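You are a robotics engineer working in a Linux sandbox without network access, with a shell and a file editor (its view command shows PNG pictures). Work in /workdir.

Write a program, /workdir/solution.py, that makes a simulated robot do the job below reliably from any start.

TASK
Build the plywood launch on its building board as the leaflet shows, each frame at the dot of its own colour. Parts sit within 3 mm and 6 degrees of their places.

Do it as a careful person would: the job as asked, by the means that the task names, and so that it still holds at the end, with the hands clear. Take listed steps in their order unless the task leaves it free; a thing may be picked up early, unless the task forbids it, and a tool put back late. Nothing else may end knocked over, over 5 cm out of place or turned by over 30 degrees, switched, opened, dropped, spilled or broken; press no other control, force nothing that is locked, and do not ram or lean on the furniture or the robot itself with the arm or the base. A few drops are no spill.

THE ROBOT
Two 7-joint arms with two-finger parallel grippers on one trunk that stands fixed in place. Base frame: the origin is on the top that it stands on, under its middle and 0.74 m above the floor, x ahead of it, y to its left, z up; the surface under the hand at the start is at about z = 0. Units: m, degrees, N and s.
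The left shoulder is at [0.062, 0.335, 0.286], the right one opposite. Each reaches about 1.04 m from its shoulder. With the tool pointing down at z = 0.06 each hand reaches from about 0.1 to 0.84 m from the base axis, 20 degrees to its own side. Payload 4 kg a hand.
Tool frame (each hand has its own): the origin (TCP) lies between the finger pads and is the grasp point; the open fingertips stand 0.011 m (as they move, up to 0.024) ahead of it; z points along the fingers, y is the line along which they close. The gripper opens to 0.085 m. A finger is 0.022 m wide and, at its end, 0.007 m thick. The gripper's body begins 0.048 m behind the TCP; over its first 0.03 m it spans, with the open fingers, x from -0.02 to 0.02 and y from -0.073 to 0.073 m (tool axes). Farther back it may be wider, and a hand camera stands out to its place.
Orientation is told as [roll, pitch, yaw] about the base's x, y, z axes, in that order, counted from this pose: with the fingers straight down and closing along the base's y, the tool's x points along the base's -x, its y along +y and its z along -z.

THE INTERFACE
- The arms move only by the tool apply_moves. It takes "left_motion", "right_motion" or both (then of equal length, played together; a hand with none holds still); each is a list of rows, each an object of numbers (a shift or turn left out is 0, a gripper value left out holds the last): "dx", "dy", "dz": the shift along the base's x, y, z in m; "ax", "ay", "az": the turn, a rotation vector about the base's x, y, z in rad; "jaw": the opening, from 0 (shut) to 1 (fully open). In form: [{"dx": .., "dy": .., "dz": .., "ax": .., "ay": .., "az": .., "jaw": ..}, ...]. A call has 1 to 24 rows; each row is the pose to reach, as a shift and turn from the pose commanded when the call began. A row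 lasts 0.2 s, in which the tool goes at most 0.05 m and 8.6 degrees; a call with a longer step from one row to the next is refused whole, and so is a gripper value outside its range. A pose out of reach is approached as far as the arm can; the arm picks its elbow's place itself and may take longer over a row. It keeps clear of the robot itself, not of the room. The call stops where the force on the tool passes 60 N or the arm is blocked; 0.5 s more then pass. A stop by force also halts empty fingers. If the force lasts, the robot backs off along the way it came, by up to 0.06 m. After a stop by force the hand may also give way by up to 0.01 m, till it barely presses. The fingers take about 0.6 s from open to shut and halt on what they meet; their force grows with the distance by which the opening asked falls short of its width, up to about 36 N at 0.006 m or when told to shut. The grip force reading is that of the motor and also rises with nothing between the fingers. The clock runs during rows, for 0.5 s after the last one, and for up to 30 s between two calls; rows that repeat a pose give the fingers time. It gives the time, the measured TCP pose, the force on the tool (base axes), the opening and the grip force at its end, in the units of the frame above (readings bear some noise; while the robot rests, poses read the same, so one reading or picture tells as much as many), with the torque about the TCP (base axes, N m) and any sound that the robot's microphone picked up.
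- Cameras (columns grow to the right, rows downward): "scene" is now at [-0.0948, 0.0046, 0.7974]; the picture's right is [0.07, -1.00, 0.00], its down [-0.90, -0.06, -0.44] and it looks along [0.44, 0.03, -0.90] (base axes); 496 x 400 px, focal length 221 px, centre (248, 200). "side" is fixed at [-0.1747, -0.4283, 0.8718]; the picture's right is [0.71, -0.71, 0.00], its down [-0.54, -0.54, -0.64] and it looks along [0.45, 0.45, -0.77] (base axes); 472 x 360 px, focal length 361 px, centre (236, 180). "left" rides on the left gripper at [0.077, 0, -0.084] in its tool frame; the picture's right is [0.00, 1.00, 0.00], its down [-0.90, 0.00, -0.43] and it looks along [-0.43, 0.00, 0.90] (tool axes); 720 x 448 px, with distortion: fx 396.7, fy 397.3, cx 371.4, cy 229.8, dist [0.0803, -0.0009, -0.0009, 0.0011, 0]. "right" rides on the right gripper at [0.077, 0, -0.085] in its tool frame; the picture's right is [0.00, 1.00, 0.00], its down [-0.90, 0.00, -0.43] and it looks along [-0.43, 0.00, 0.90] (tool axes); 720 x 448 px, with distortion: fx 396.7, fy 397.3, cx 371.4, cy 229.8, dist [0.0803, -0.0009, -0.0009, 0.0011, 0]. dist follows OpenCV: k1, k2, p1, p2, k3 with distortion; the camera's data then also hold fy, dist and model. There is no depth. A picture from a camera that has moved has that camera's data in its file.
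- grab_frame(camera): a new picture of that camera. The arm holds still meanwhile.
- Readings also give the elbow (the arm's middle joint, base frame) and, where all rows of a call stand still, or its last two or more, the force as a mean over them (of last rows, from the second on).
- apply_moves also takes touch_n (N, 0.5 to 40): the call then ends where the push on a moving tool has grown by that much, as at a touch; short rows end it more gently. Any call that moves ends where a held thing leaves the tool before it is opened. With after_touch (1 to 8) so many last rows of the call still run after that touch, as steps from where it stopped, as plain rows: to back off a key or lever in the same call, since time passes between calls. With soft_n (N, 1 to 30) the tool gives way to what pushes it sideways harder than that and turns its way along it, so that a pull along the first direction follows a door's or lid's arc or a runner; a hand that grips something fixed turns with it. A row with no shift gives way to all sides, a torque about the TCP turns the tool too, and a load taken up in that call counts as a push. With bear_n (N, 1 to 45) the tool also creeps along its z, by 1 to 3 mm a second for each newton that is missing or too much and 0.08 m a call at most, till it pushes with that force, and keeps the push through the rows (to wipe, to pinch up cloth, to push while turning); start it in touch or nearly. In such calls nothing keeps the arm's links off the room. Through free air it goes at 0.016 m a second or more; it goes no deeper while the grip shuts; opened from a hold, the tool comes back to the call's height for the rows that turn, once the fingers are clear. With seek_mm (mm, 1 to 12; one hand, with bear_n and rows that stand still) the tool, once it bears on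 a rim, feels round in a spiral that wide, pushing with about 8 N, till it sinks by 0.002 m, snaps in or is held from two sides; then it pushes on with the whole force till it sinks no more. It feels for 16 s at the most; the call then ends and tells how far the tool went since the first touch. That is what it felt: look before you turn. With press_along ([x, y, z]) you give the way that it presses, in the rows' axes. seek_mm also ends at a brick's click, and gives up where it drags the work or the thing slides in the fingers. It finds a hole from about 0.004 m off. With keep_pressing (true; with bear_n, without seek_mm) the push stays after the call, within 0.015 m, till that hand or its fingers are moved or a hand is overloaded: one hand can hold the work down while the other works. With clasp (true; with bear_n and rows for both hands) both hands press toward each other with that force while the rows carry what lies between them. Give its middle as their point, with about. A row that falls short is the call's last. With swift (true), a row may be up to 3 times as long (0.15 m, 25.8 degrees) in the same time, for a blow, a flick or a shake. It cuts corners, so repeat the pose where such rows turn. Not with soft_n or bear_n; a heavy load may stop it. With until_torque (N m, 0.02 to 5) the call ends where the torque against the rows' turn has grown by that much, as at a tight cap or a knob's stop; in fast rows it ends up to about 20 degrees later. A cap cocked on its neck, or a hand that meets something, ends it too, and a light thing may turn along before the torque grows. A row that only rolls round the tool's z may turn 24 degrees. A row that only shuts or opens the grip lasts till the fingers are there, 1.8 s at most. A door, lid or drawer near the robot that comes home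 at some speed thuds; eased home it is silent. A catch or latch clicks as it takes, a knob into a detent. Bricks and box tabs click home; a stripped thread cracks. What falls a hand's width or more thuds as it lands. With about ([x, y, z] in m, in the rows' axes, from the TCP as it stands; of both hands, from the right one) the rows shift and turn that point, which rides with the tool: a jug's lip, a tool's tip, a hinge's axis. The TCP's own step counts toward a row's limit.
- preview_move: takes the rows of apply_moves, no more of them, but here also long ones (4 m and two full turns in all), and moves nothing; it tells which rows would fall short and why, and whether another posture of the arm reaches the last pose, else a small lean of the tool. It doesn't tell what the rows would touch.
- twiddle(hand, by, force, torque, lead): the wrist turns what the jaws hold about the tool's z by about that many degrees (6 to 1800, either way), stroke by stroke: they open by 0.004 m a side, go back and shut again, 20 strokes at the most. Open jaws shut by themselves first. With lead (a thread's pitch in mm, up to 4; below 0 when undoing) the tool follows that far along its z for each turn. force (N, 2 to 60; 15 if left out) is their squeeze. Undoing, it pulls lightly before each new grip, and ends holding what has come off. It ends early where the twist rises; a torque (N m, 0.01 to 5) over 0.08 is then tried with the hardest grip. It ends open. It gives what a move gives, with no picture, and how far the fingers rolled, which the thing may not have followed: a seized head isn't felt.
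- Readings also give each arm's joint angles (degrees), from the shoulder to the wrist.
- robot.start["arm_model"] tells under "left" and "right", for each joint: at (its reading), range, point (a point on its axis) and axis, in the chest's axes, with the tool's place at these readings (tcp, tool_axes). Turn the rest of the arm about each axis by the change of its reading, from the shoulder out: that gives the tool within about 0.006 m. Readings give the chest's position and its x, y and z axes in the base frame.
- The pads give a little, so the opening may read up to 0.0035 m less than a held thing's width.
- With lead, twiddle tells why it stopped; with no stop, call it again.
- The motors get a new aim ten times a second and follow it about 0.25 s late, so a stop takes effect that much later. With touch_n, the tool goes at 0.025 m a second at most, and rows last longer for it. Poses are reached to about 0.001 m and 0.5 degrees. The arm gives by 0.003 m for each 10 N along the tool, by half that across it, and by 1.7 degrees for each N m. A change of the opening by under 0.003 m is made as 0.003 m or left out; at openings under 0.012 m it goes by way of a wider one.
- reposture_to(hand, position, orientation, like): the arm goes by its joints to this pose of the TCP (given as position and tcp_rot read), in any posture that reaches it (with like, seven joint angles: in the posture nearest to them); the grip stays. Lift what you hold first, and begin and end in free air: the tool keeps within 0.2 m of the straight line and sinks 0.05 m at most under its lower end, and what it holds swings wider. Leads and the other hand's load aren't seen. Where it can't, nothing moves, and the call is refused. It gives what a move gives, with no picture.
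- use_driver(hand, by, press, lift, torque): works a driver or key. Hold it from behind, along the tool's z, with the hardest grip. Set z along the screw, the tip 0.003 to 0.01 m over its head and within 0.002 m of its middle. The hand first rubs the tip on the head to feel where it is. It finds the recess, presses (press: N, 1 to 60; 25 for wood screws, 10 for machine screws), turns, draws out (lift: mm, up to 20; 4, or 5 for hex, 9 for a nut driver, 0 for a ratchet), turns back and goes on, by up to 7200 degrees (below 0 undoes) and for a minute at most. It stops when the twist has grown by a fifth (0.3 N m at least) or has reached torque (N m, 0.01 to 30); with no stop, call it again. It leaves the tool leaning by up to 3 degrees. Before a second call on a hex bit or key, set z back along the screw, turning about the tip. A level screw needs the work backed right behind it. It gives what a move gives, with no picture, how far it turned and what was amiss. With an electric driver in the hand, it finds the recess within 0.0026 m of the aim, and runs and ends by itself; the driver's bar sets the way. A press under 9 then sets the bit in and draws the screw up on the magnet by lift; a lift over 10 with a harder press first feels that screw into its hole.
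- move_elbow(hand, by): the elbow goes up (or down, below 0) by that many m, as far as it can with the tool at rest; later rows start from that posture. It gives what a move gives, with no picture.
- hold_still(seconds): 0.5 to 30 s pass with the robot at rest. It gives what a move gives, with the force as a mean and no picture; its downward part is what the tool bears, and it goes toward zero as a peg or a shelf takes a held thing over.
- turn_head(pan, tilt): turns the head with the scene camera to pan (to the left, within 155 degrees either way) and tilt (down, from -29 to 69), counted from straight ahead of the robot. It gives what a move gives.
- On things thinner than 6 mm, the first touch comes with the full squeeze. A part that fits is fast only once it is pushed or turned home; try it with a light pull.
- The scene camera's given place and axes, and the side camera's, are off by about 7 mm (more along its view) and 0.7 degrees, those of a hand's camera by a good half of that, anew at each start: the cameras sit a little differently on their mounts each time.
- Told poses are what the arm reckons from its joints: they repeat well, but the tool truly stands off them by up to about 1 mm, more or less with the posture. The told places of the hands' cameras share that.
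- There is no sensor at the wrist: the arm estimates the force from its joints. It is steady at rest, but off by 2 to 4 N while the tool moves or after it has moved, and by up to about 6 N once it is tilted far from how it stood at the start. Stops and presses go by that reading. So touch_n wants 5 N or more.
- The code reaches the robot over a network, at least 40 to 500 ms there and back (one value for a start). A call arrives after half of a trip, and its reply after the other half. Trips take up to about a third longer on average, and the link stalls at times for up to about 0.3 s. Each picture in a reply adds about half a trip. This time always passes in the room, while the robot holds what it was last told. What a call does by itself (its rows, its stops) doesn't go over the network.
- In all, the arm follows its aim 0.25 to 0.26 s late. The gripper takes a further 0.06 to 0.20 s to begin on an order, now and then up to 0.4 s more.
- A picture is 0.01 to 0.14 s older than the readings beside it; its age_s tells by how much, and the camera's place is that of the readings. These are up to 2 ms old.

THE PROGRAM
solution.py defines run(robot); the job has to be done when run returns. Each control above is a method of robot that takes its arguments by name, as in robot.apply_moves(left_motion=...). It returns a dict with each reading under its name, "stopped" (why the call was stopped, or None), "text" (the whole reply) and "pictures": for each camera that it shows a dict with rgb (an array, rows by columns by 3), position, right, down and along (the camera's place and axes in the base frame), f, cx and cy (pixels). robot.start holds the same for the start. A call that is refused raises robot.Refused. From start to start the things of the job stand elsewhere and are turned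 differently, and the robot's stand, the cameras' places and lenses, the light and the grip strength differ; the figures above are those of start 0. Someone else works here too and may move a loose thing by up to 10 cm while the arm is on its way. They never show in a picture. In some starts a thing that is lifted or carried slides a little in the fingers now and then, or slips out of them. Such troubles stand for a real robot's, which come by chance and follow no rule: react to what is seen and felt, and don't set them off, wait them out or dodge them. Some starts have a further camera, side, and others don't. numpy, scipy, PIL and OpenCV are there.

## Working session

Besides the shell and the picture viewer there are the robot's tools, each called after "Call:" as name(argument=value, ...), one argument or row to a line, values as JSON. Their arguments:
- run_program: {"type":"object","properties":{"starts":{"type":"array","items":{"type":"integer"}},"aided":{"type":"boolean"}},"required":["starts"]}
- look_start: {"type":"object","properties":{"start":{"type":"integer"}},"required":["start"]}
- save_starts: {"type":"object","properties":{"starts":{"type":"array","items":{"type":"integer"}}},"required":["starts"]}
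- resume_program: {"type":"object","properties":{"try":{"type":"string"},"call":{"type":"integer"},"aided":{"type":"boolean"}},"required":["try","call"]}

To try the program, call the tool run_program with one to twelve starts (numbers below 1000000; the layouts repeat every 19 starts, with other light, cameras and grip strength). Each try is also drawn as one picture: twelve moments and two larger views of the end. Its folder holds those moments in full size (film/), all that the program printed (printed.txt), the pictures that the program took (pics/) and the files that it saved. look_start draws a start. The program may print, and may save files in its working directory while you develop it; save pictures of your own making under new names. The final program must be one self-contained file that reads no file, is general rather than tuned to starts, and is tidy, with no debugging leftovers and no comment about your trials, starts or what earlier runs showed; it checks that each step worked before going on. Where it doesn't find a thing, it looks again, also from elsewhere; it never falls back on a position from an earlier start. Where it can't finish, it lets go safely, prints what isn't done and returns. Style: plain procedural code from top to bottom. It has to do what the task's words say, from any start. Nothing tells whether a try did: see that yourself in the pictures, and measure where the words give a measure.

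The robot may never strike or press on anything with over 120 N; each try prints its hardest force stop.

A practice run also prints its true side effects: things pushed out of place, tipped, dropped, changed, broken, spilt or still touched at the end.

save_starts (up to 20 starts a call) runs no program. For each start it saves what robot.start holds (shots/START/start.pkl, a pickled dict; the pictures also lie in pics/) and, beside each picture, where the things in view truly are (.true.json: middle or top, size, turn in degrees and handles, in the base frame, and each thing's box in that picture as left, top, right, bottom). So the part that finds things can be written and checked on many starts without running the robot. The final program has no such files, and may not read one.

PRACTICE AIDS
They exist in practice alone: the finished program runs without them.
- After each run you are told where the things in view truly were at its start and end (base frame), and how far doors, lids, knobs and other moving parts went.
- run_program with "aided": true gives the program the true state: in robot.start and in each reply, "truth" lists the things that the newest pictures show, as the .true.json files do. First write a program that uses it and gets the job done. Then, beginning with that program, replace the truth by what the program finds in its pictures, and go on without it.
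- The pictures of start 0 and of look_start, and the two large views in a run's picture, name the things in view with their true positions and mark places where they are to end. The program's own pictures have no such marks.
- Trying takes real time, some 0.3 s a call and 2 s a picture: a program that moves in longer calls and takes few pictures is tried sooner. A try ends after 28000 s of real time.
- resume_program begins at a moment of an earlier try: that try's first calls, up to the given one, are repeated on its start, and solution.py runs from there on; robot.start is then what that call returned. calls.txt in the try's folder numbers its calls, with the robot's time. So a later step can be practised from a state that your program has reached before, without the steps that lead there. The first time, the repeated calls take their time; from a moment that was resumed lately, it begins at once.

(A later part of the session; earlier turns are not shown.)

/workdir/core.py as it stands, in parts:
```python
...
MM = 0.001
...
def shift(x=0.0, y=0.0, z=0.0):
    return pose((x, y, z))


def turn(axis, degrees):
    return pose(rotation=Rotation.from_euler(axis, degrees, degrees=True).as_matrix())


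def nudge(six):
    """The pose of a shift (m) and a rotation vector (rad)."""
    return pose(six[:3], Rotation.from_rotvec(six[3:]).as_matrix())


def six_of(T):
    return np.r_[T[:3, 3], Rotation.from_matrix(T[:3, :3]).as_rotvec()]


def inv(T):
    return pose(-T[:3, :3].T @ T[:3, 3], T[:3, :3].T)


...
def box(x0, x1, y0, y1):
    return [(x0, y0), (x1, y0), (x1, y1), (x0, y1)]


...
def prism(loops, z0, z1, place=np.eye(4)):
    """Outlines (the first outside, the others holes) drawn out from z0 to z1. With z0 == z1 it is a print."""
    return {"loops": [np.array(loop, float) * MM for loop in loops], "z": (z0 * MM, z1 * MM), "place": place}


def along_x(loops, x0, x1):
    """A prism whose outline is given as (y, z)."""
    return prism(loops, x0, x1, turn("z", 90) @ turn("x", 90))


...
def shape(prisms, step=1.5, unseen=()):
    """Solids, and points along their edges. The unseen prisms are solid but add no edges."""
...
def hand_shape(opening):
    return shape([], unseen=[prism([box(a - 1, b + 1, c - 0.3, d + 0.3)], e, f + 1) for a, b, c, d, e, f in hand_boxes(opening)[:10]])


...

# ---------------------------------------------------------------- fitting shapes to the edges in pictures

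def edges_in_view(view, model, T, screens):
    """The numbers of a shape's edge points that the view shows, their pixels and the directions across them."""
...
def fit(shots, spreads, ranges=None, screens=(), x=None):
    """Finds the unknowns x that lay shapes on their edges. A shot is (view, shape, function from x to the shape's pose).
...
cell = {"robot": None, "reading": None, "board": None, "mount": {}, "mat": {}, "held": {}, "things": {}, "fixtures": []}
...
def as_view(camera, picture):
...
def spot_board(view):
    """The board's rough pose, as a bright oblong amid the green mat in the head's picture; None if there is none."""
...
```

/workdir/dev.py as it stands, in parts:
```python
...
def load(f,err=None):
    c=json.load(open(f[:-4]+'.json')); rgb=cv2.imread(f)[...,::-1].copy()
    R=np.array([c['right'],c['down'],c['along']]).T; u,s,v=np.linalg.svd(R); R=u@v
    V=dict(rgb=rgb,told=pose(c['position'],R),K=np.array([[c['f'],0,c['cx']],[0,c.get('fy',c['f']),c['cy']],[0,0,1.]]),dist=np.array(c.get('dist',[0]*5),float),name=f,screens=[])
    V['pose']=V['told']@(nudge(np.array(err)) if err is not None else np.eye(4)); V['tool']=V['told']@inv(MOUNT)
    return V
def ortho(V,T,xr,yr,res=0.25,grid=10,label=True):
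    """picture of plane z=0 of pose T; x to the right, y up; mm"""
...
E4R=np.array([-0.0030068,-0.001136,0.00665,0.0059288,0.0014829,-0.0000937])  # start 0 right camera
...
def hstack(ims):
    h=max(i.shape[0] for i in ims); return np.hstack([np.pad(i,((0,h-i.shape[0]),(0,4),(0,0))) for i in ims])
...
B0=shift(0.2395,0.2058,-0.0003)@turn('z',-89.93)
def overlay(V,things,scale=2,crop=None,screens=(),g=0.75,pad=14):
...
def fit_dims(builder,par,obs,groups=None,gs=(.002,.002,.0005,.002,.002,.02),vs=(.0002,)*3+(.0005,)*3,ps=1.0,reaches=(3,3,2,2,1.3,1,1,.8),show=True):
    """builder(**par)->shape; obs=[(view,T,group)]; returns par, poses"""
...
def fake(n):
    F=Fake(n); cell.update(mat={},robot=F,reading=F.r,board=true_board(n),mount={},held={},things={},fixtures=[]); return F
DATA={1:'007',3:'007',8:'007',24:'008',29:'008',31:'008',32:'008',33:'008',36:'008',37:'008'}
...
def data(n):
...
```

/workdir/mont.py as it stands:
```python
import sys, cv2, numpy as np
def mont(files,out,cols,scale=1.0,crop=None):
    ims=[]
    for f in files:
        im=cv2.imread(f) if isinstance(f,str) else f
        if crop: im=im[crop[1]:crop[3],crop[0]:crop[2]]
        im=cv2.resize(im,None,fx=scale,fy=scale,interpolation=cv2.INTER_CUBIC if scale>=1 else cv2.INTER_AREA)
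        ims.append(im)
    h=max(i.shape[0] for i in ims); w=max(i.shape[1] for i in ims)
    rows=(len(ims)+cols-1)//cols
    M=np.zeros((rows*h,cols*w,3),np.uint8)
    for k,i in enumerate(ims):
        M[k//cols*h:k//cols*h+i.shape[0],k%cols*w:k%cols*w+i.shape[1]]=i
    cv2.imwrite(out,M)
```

View /workdir/view/a.png

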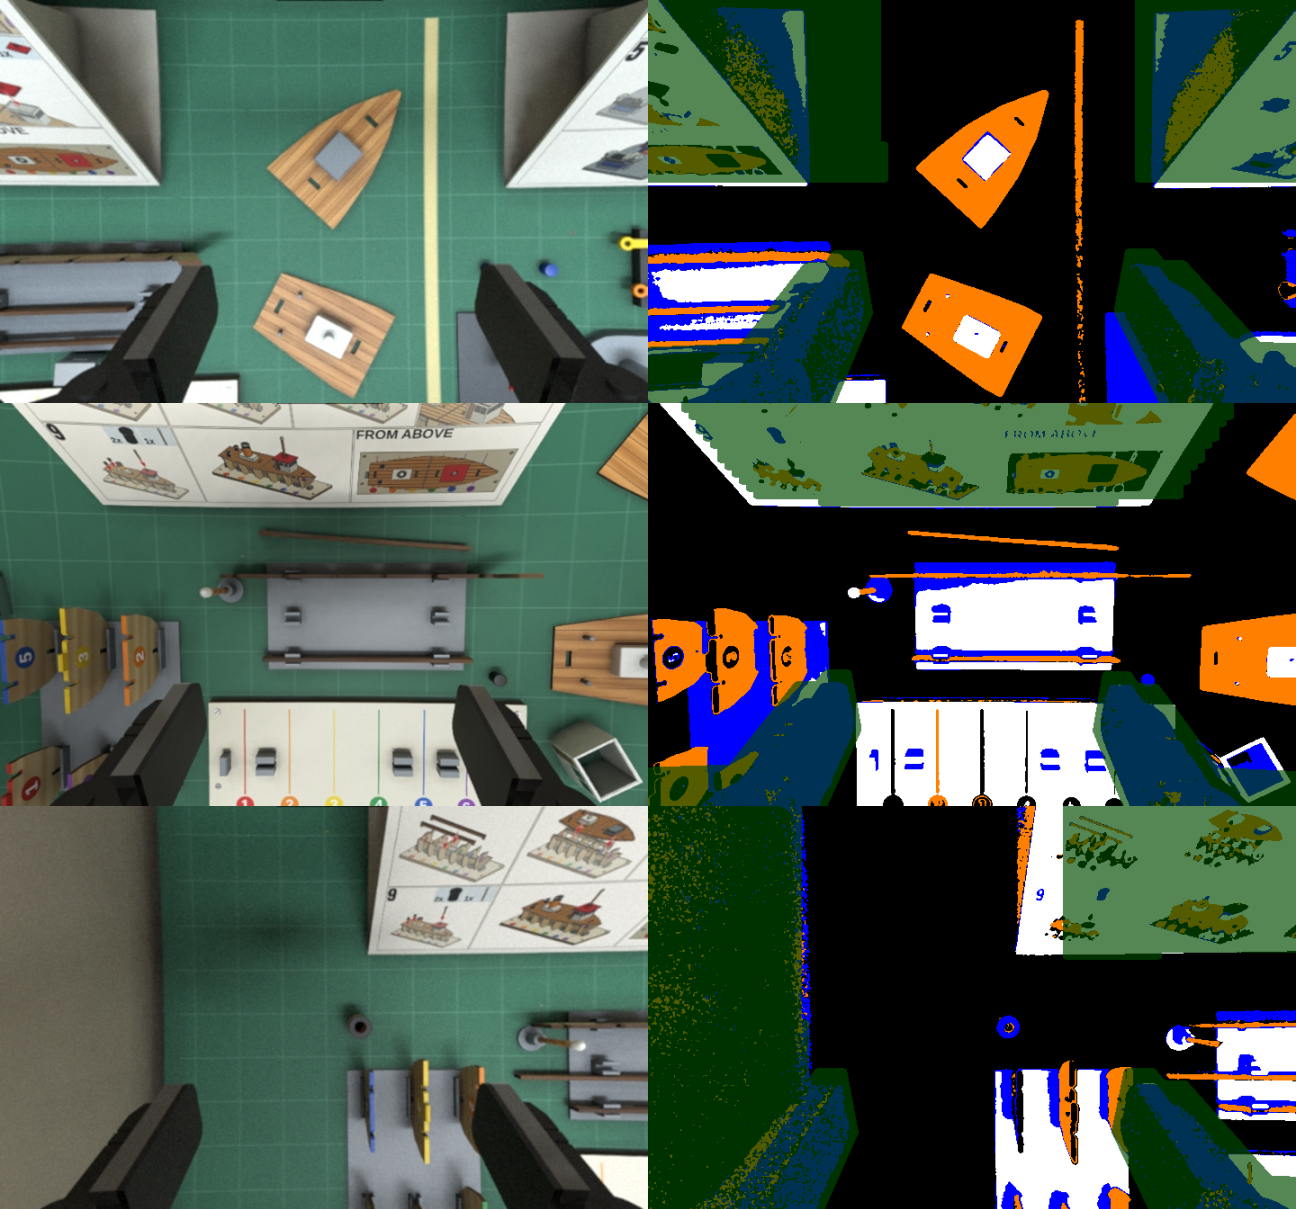

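```bash
cd /workdir && cat > t5.py <<'EOF'
from dev import *
def leaf(w,d,h): return shape([along_x([[(0,0),(d,h),(d+1,h),(1,0)]],-w,w)],4)
obs=[];M=leaf(214,167,262)
for g,n in enumerate(DATA):
    log=data(n); B=cell['board']; T=B@shift(.05,.27)
    Vs=[V for V in log if len(edges_in_view(V,M,T,[])[0])>60]
    x,q,c=fit([(V,M,lambda x:T@nudge(np.r_[x[:2],0,0,0,x[2]])) for V in Vs],[.05,.05,.02],[.07,.04,.0]); T=T@nudge(np.r_[x[:2],0,0,0,x[2]])
    print(n,n%19,(six_of(inv(B)@T)*1e3).round(1),round(q,2),B[:2,3].round(2)); obs+=[(V,T,g) for V in Vs]
p,Ts=fit_dims(leaf,dict(w=214,d=167,h=262),obs,gs=(.005,.005,.0001,1e-4,1e-4,.01),vs=(.0004,)*3+(1e-3,)*3,ps=5,show=False); print(p)
ims=[]
for n in range(19):
    F=fake(n); V=as_view('scene',F.start['pictures']['scene']); B=spot_board(V); T=B@shift(.05,.27)
    x,q,c=fit([(V,leaf(**p),lambda x:T@nudge(np.r_[x[:2],0,0,0,0]))],[.05,.05],[.09,.06]); T=T@shift(*x)
    print(n,(six_of(inv(B)@T)*1e3).round(1)[:2],round(q,2),end='; ')
    ims.append(overlay(V,[(leaf(**p),T)],1.5,(100,20,400,200)))
mont(ims,'view/a.png',4)
EOF
python3 t5.py
```

```text
1 1 [ 48.3 284.3  -0.    0.   -0.    7.5] 0.49 [0.29 0.25]
3 3 [ 61.2 269.9   0.   -0.    0.   13.7] 0.39 [0.29 0.06]
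8 8 [ 64.5 279.5   0.    0.   -0.    3.1] 0.56 [0.24 0.01]
24 5 [ 54.9 280.   -0.    0.    0.    7.4] 0.46 [0.29 0.06]
29 10 [  0.6 286.9  -0.   -0.    0.   -3.5] 0.64 [0.29 0.16]
31 12 [ 94.3 282.9   0.    0.    0.  -16.7] 0.53 [0.19 0.06]
32 13 [ 63.9 278.8  -0.    0.    0.    1.3] 0.53 [0.19 0.1 ]
33 14 [ 69.5 279.4   0.   -0.   -0.   -7.7] 0.53 [0.19 0.06]
36 17 [ 55.5 249.6   0.    0.    0.    7.3] 0.53 [0.19 0.16]
37 18 [ 63.1 278.8   0.   -0.    0.    5.8] 0.62 [0.29 0.06]
{'w': np.float64(214.44859142808835), 'd': np.float64(159.95388448782958), 'h': np.float64(266.2505328862304)}
0 [ 79.7 280.9] 0.68; 1 [ 50.9 277.8] 0.61; 2 [ 58.4 246. ] 0.68; 3 [ 55.1 253.7] 0.49; 4 [ 45.1 264.1] 0.49; 5 [ 63.1 280. ] 0.73; 6 [ 75.3 246.9] 0.58; 7 [ 88.1 235.6] 0.52; 8 [ 67.6 269.5] 0.58; 9 [110.6 237.2] 0.59; 10 [ 13.3 268.3] 0.64; 11 [-19.8 236.8] 0.7; 12 [108.8 283.5] 0.68; 13 [ 71.1 269.3] 0.58; 14 [ 90.4 261.3] 0.59; 15 [ 72.7 265.2] 0.58; 16 [ 92.8 244.3] 0.57; 17 [ 62.4 238.6] 0.56; 18 [ 71.9 277.5] 0.58; 
```

View /workdir/view/a.png

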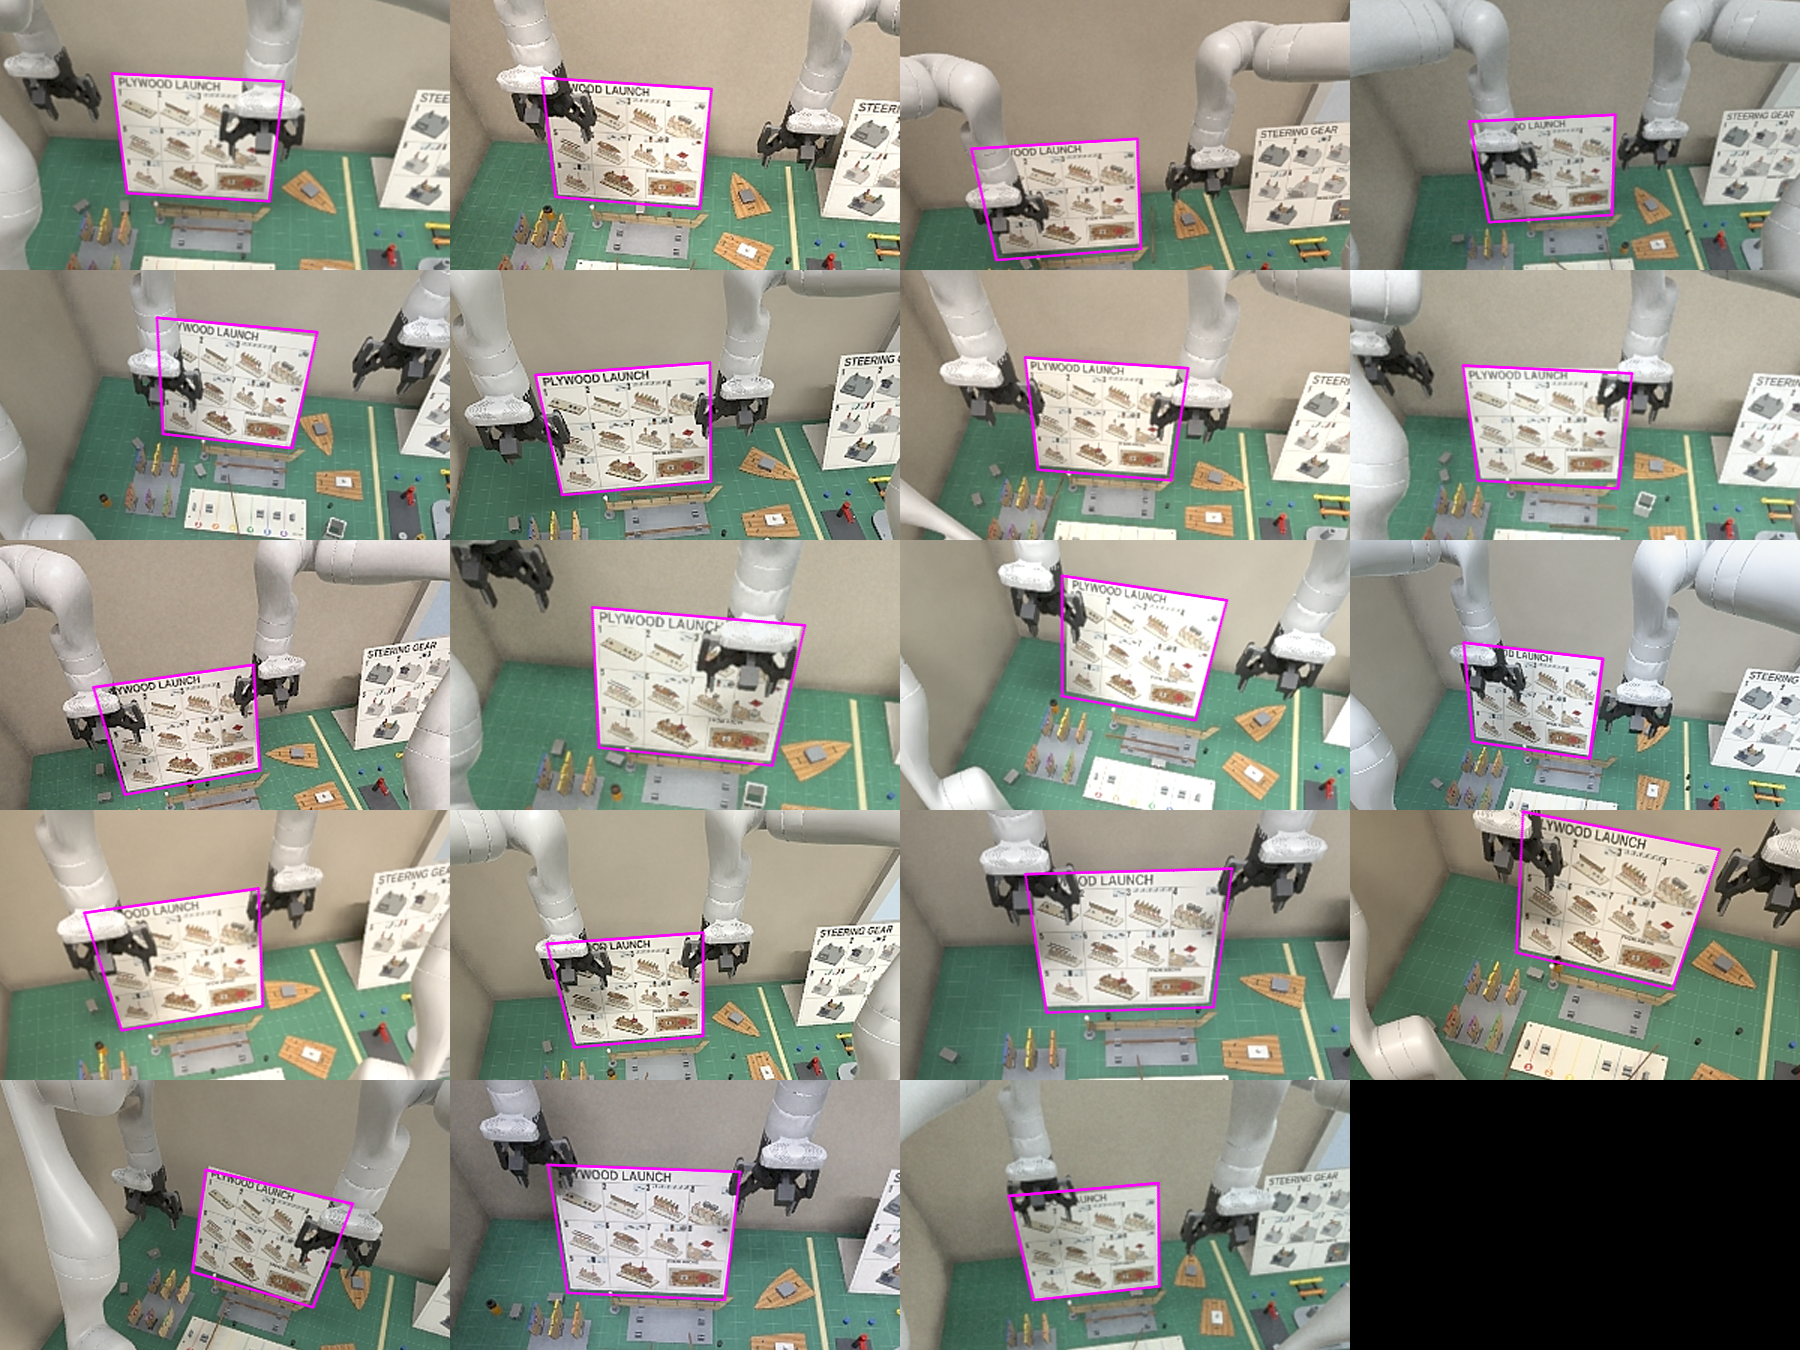

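```bash
cd /workdir && cat > t5.py <<'EOF'
from dev import *
def leaf(w,d,h,b=8,t=30):
    L=np.hypot(d,h); P=turn('x',np.degrees(np.arctan2(h,d)))
    return shape([prism([box(-w,w,0,L)],0,0,P)],4)
obs=[];M=leaf(212,167,262)
for g,(n,x,y) in enumerate(((29,15,287),(32,77.5,279),(33,84.5,279.4),(36,70,249.6))):
    log=data(n); B=cell['board']; T=B@shift(x*MM,y*MM)
    obs+=[(V,T,g) for V in log if len(edges_in_view(V,M,T,[])[0])>40]
for i in (4,7,9): obs.append((load(f'runs/003_start0/pics/{i:03d}_right.png',E4R),B0@shift(.0825,.288),4)); obs[-1][0]['screens']=[(hand_shape(.085),obs[-1][0]['tool'])]
p,Ts=fit_dims(leaf,dict(w=212,d=167,h=262),obs,gs=(.005,.005,.0001,1e-4,1e-4,.01),vs=(.0004,)*3+(1e-3,)*3,ps=5,reaches=(5,5,4,3,3,2,1.3,1))
P=turn('x',np.degrees(np.arctan2(p['h'],p['d'])))
cv2.imwrite('view/a.png',hstack([ortho(obs[-3][0],Ts[-3]@P,(-240,240),(-20,330),.6,20),overlay(obs[1][0],[(leaf(**p),Ts[1])],1.3)]))
EOF
python3 t5.py
```

```text
w=210.20(0.12) d=151.86(0.34) h=265.13(0.23) | inl 0.92
 groups [[-2.6, -0.8, 0.1, 0.0, -0.0, -5.5], [-2.2, -1.1, 0.1, 0.0, -0.0, -2.1], [-3.1, -0.4, 0.2, 0.0, -0.0, -8.2], [-3.0, 0.5, 0.2, 0.0, -0.0, 6.3], [1.1, 2.9, -0.1, -0.0, 0.0, -6.0]]
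```

View /workdir/view/a.png

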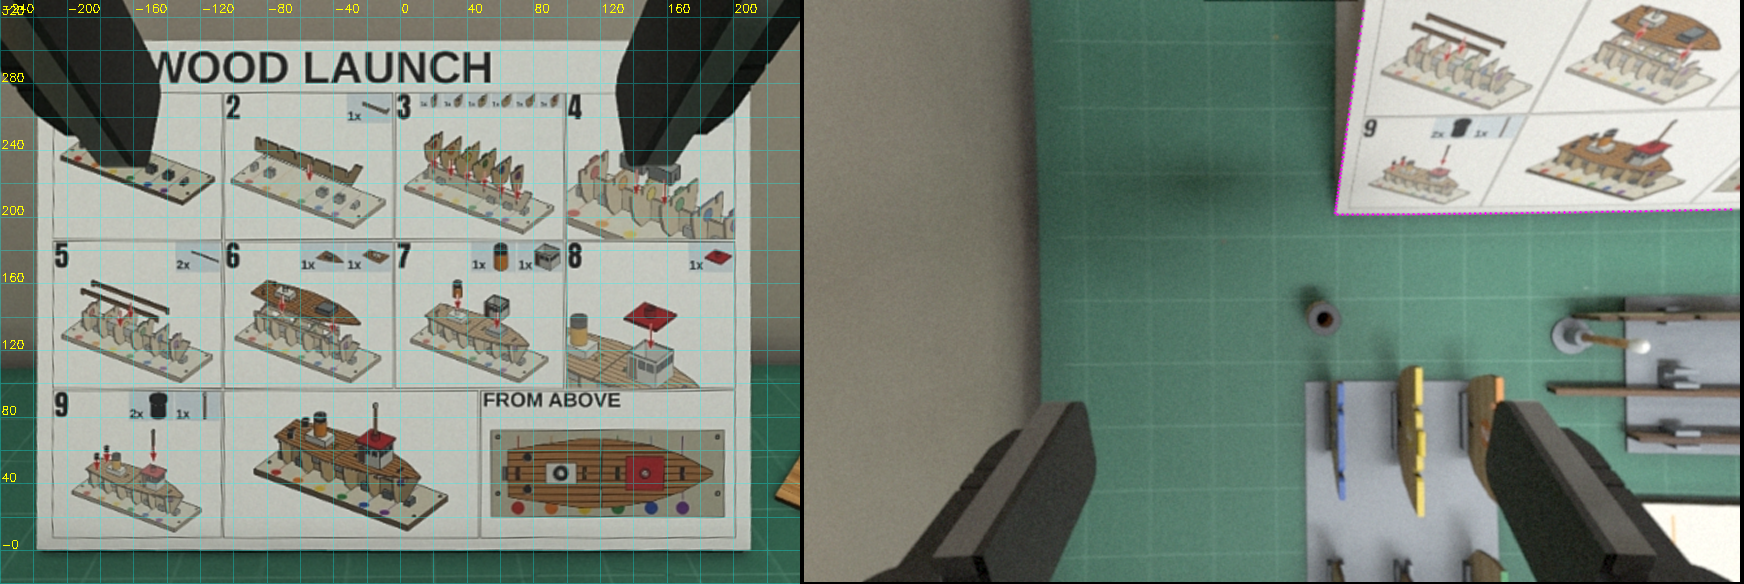

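```bash
cd /workdir && ls && cat build_dev.sh && wc -l p*.py m_*.py dev.py
```

```text
ba.py
build_dev.sh
cache
core.py
dev.py
ex.py
lib0.py
m_survey.py
mont.py
p1_camera.py
p2_shapes.py
p2b_parts.py
p3_fit.py
p4_arm.py
p5_see.py
p6_find.py
pics
runs
shots
solution.py
start0
t1.py
t2.py
t3.py
t4.py
t5.py
view
cat p1_camera.py p2_shapes.py p2b_parts.py p3_fit.py $(ls p[4-9]*.py 2>/dev/null) > core.py
   97 p1_camera.py
  114 p2_shapes.py
  113 p2b_parts.py
   92 p3_fit.py
  297 p4_arm.py
   88 p5_see.py
  100 p6_find.py
   24 m_survey.py
  118 dev.py
 1043 total
```

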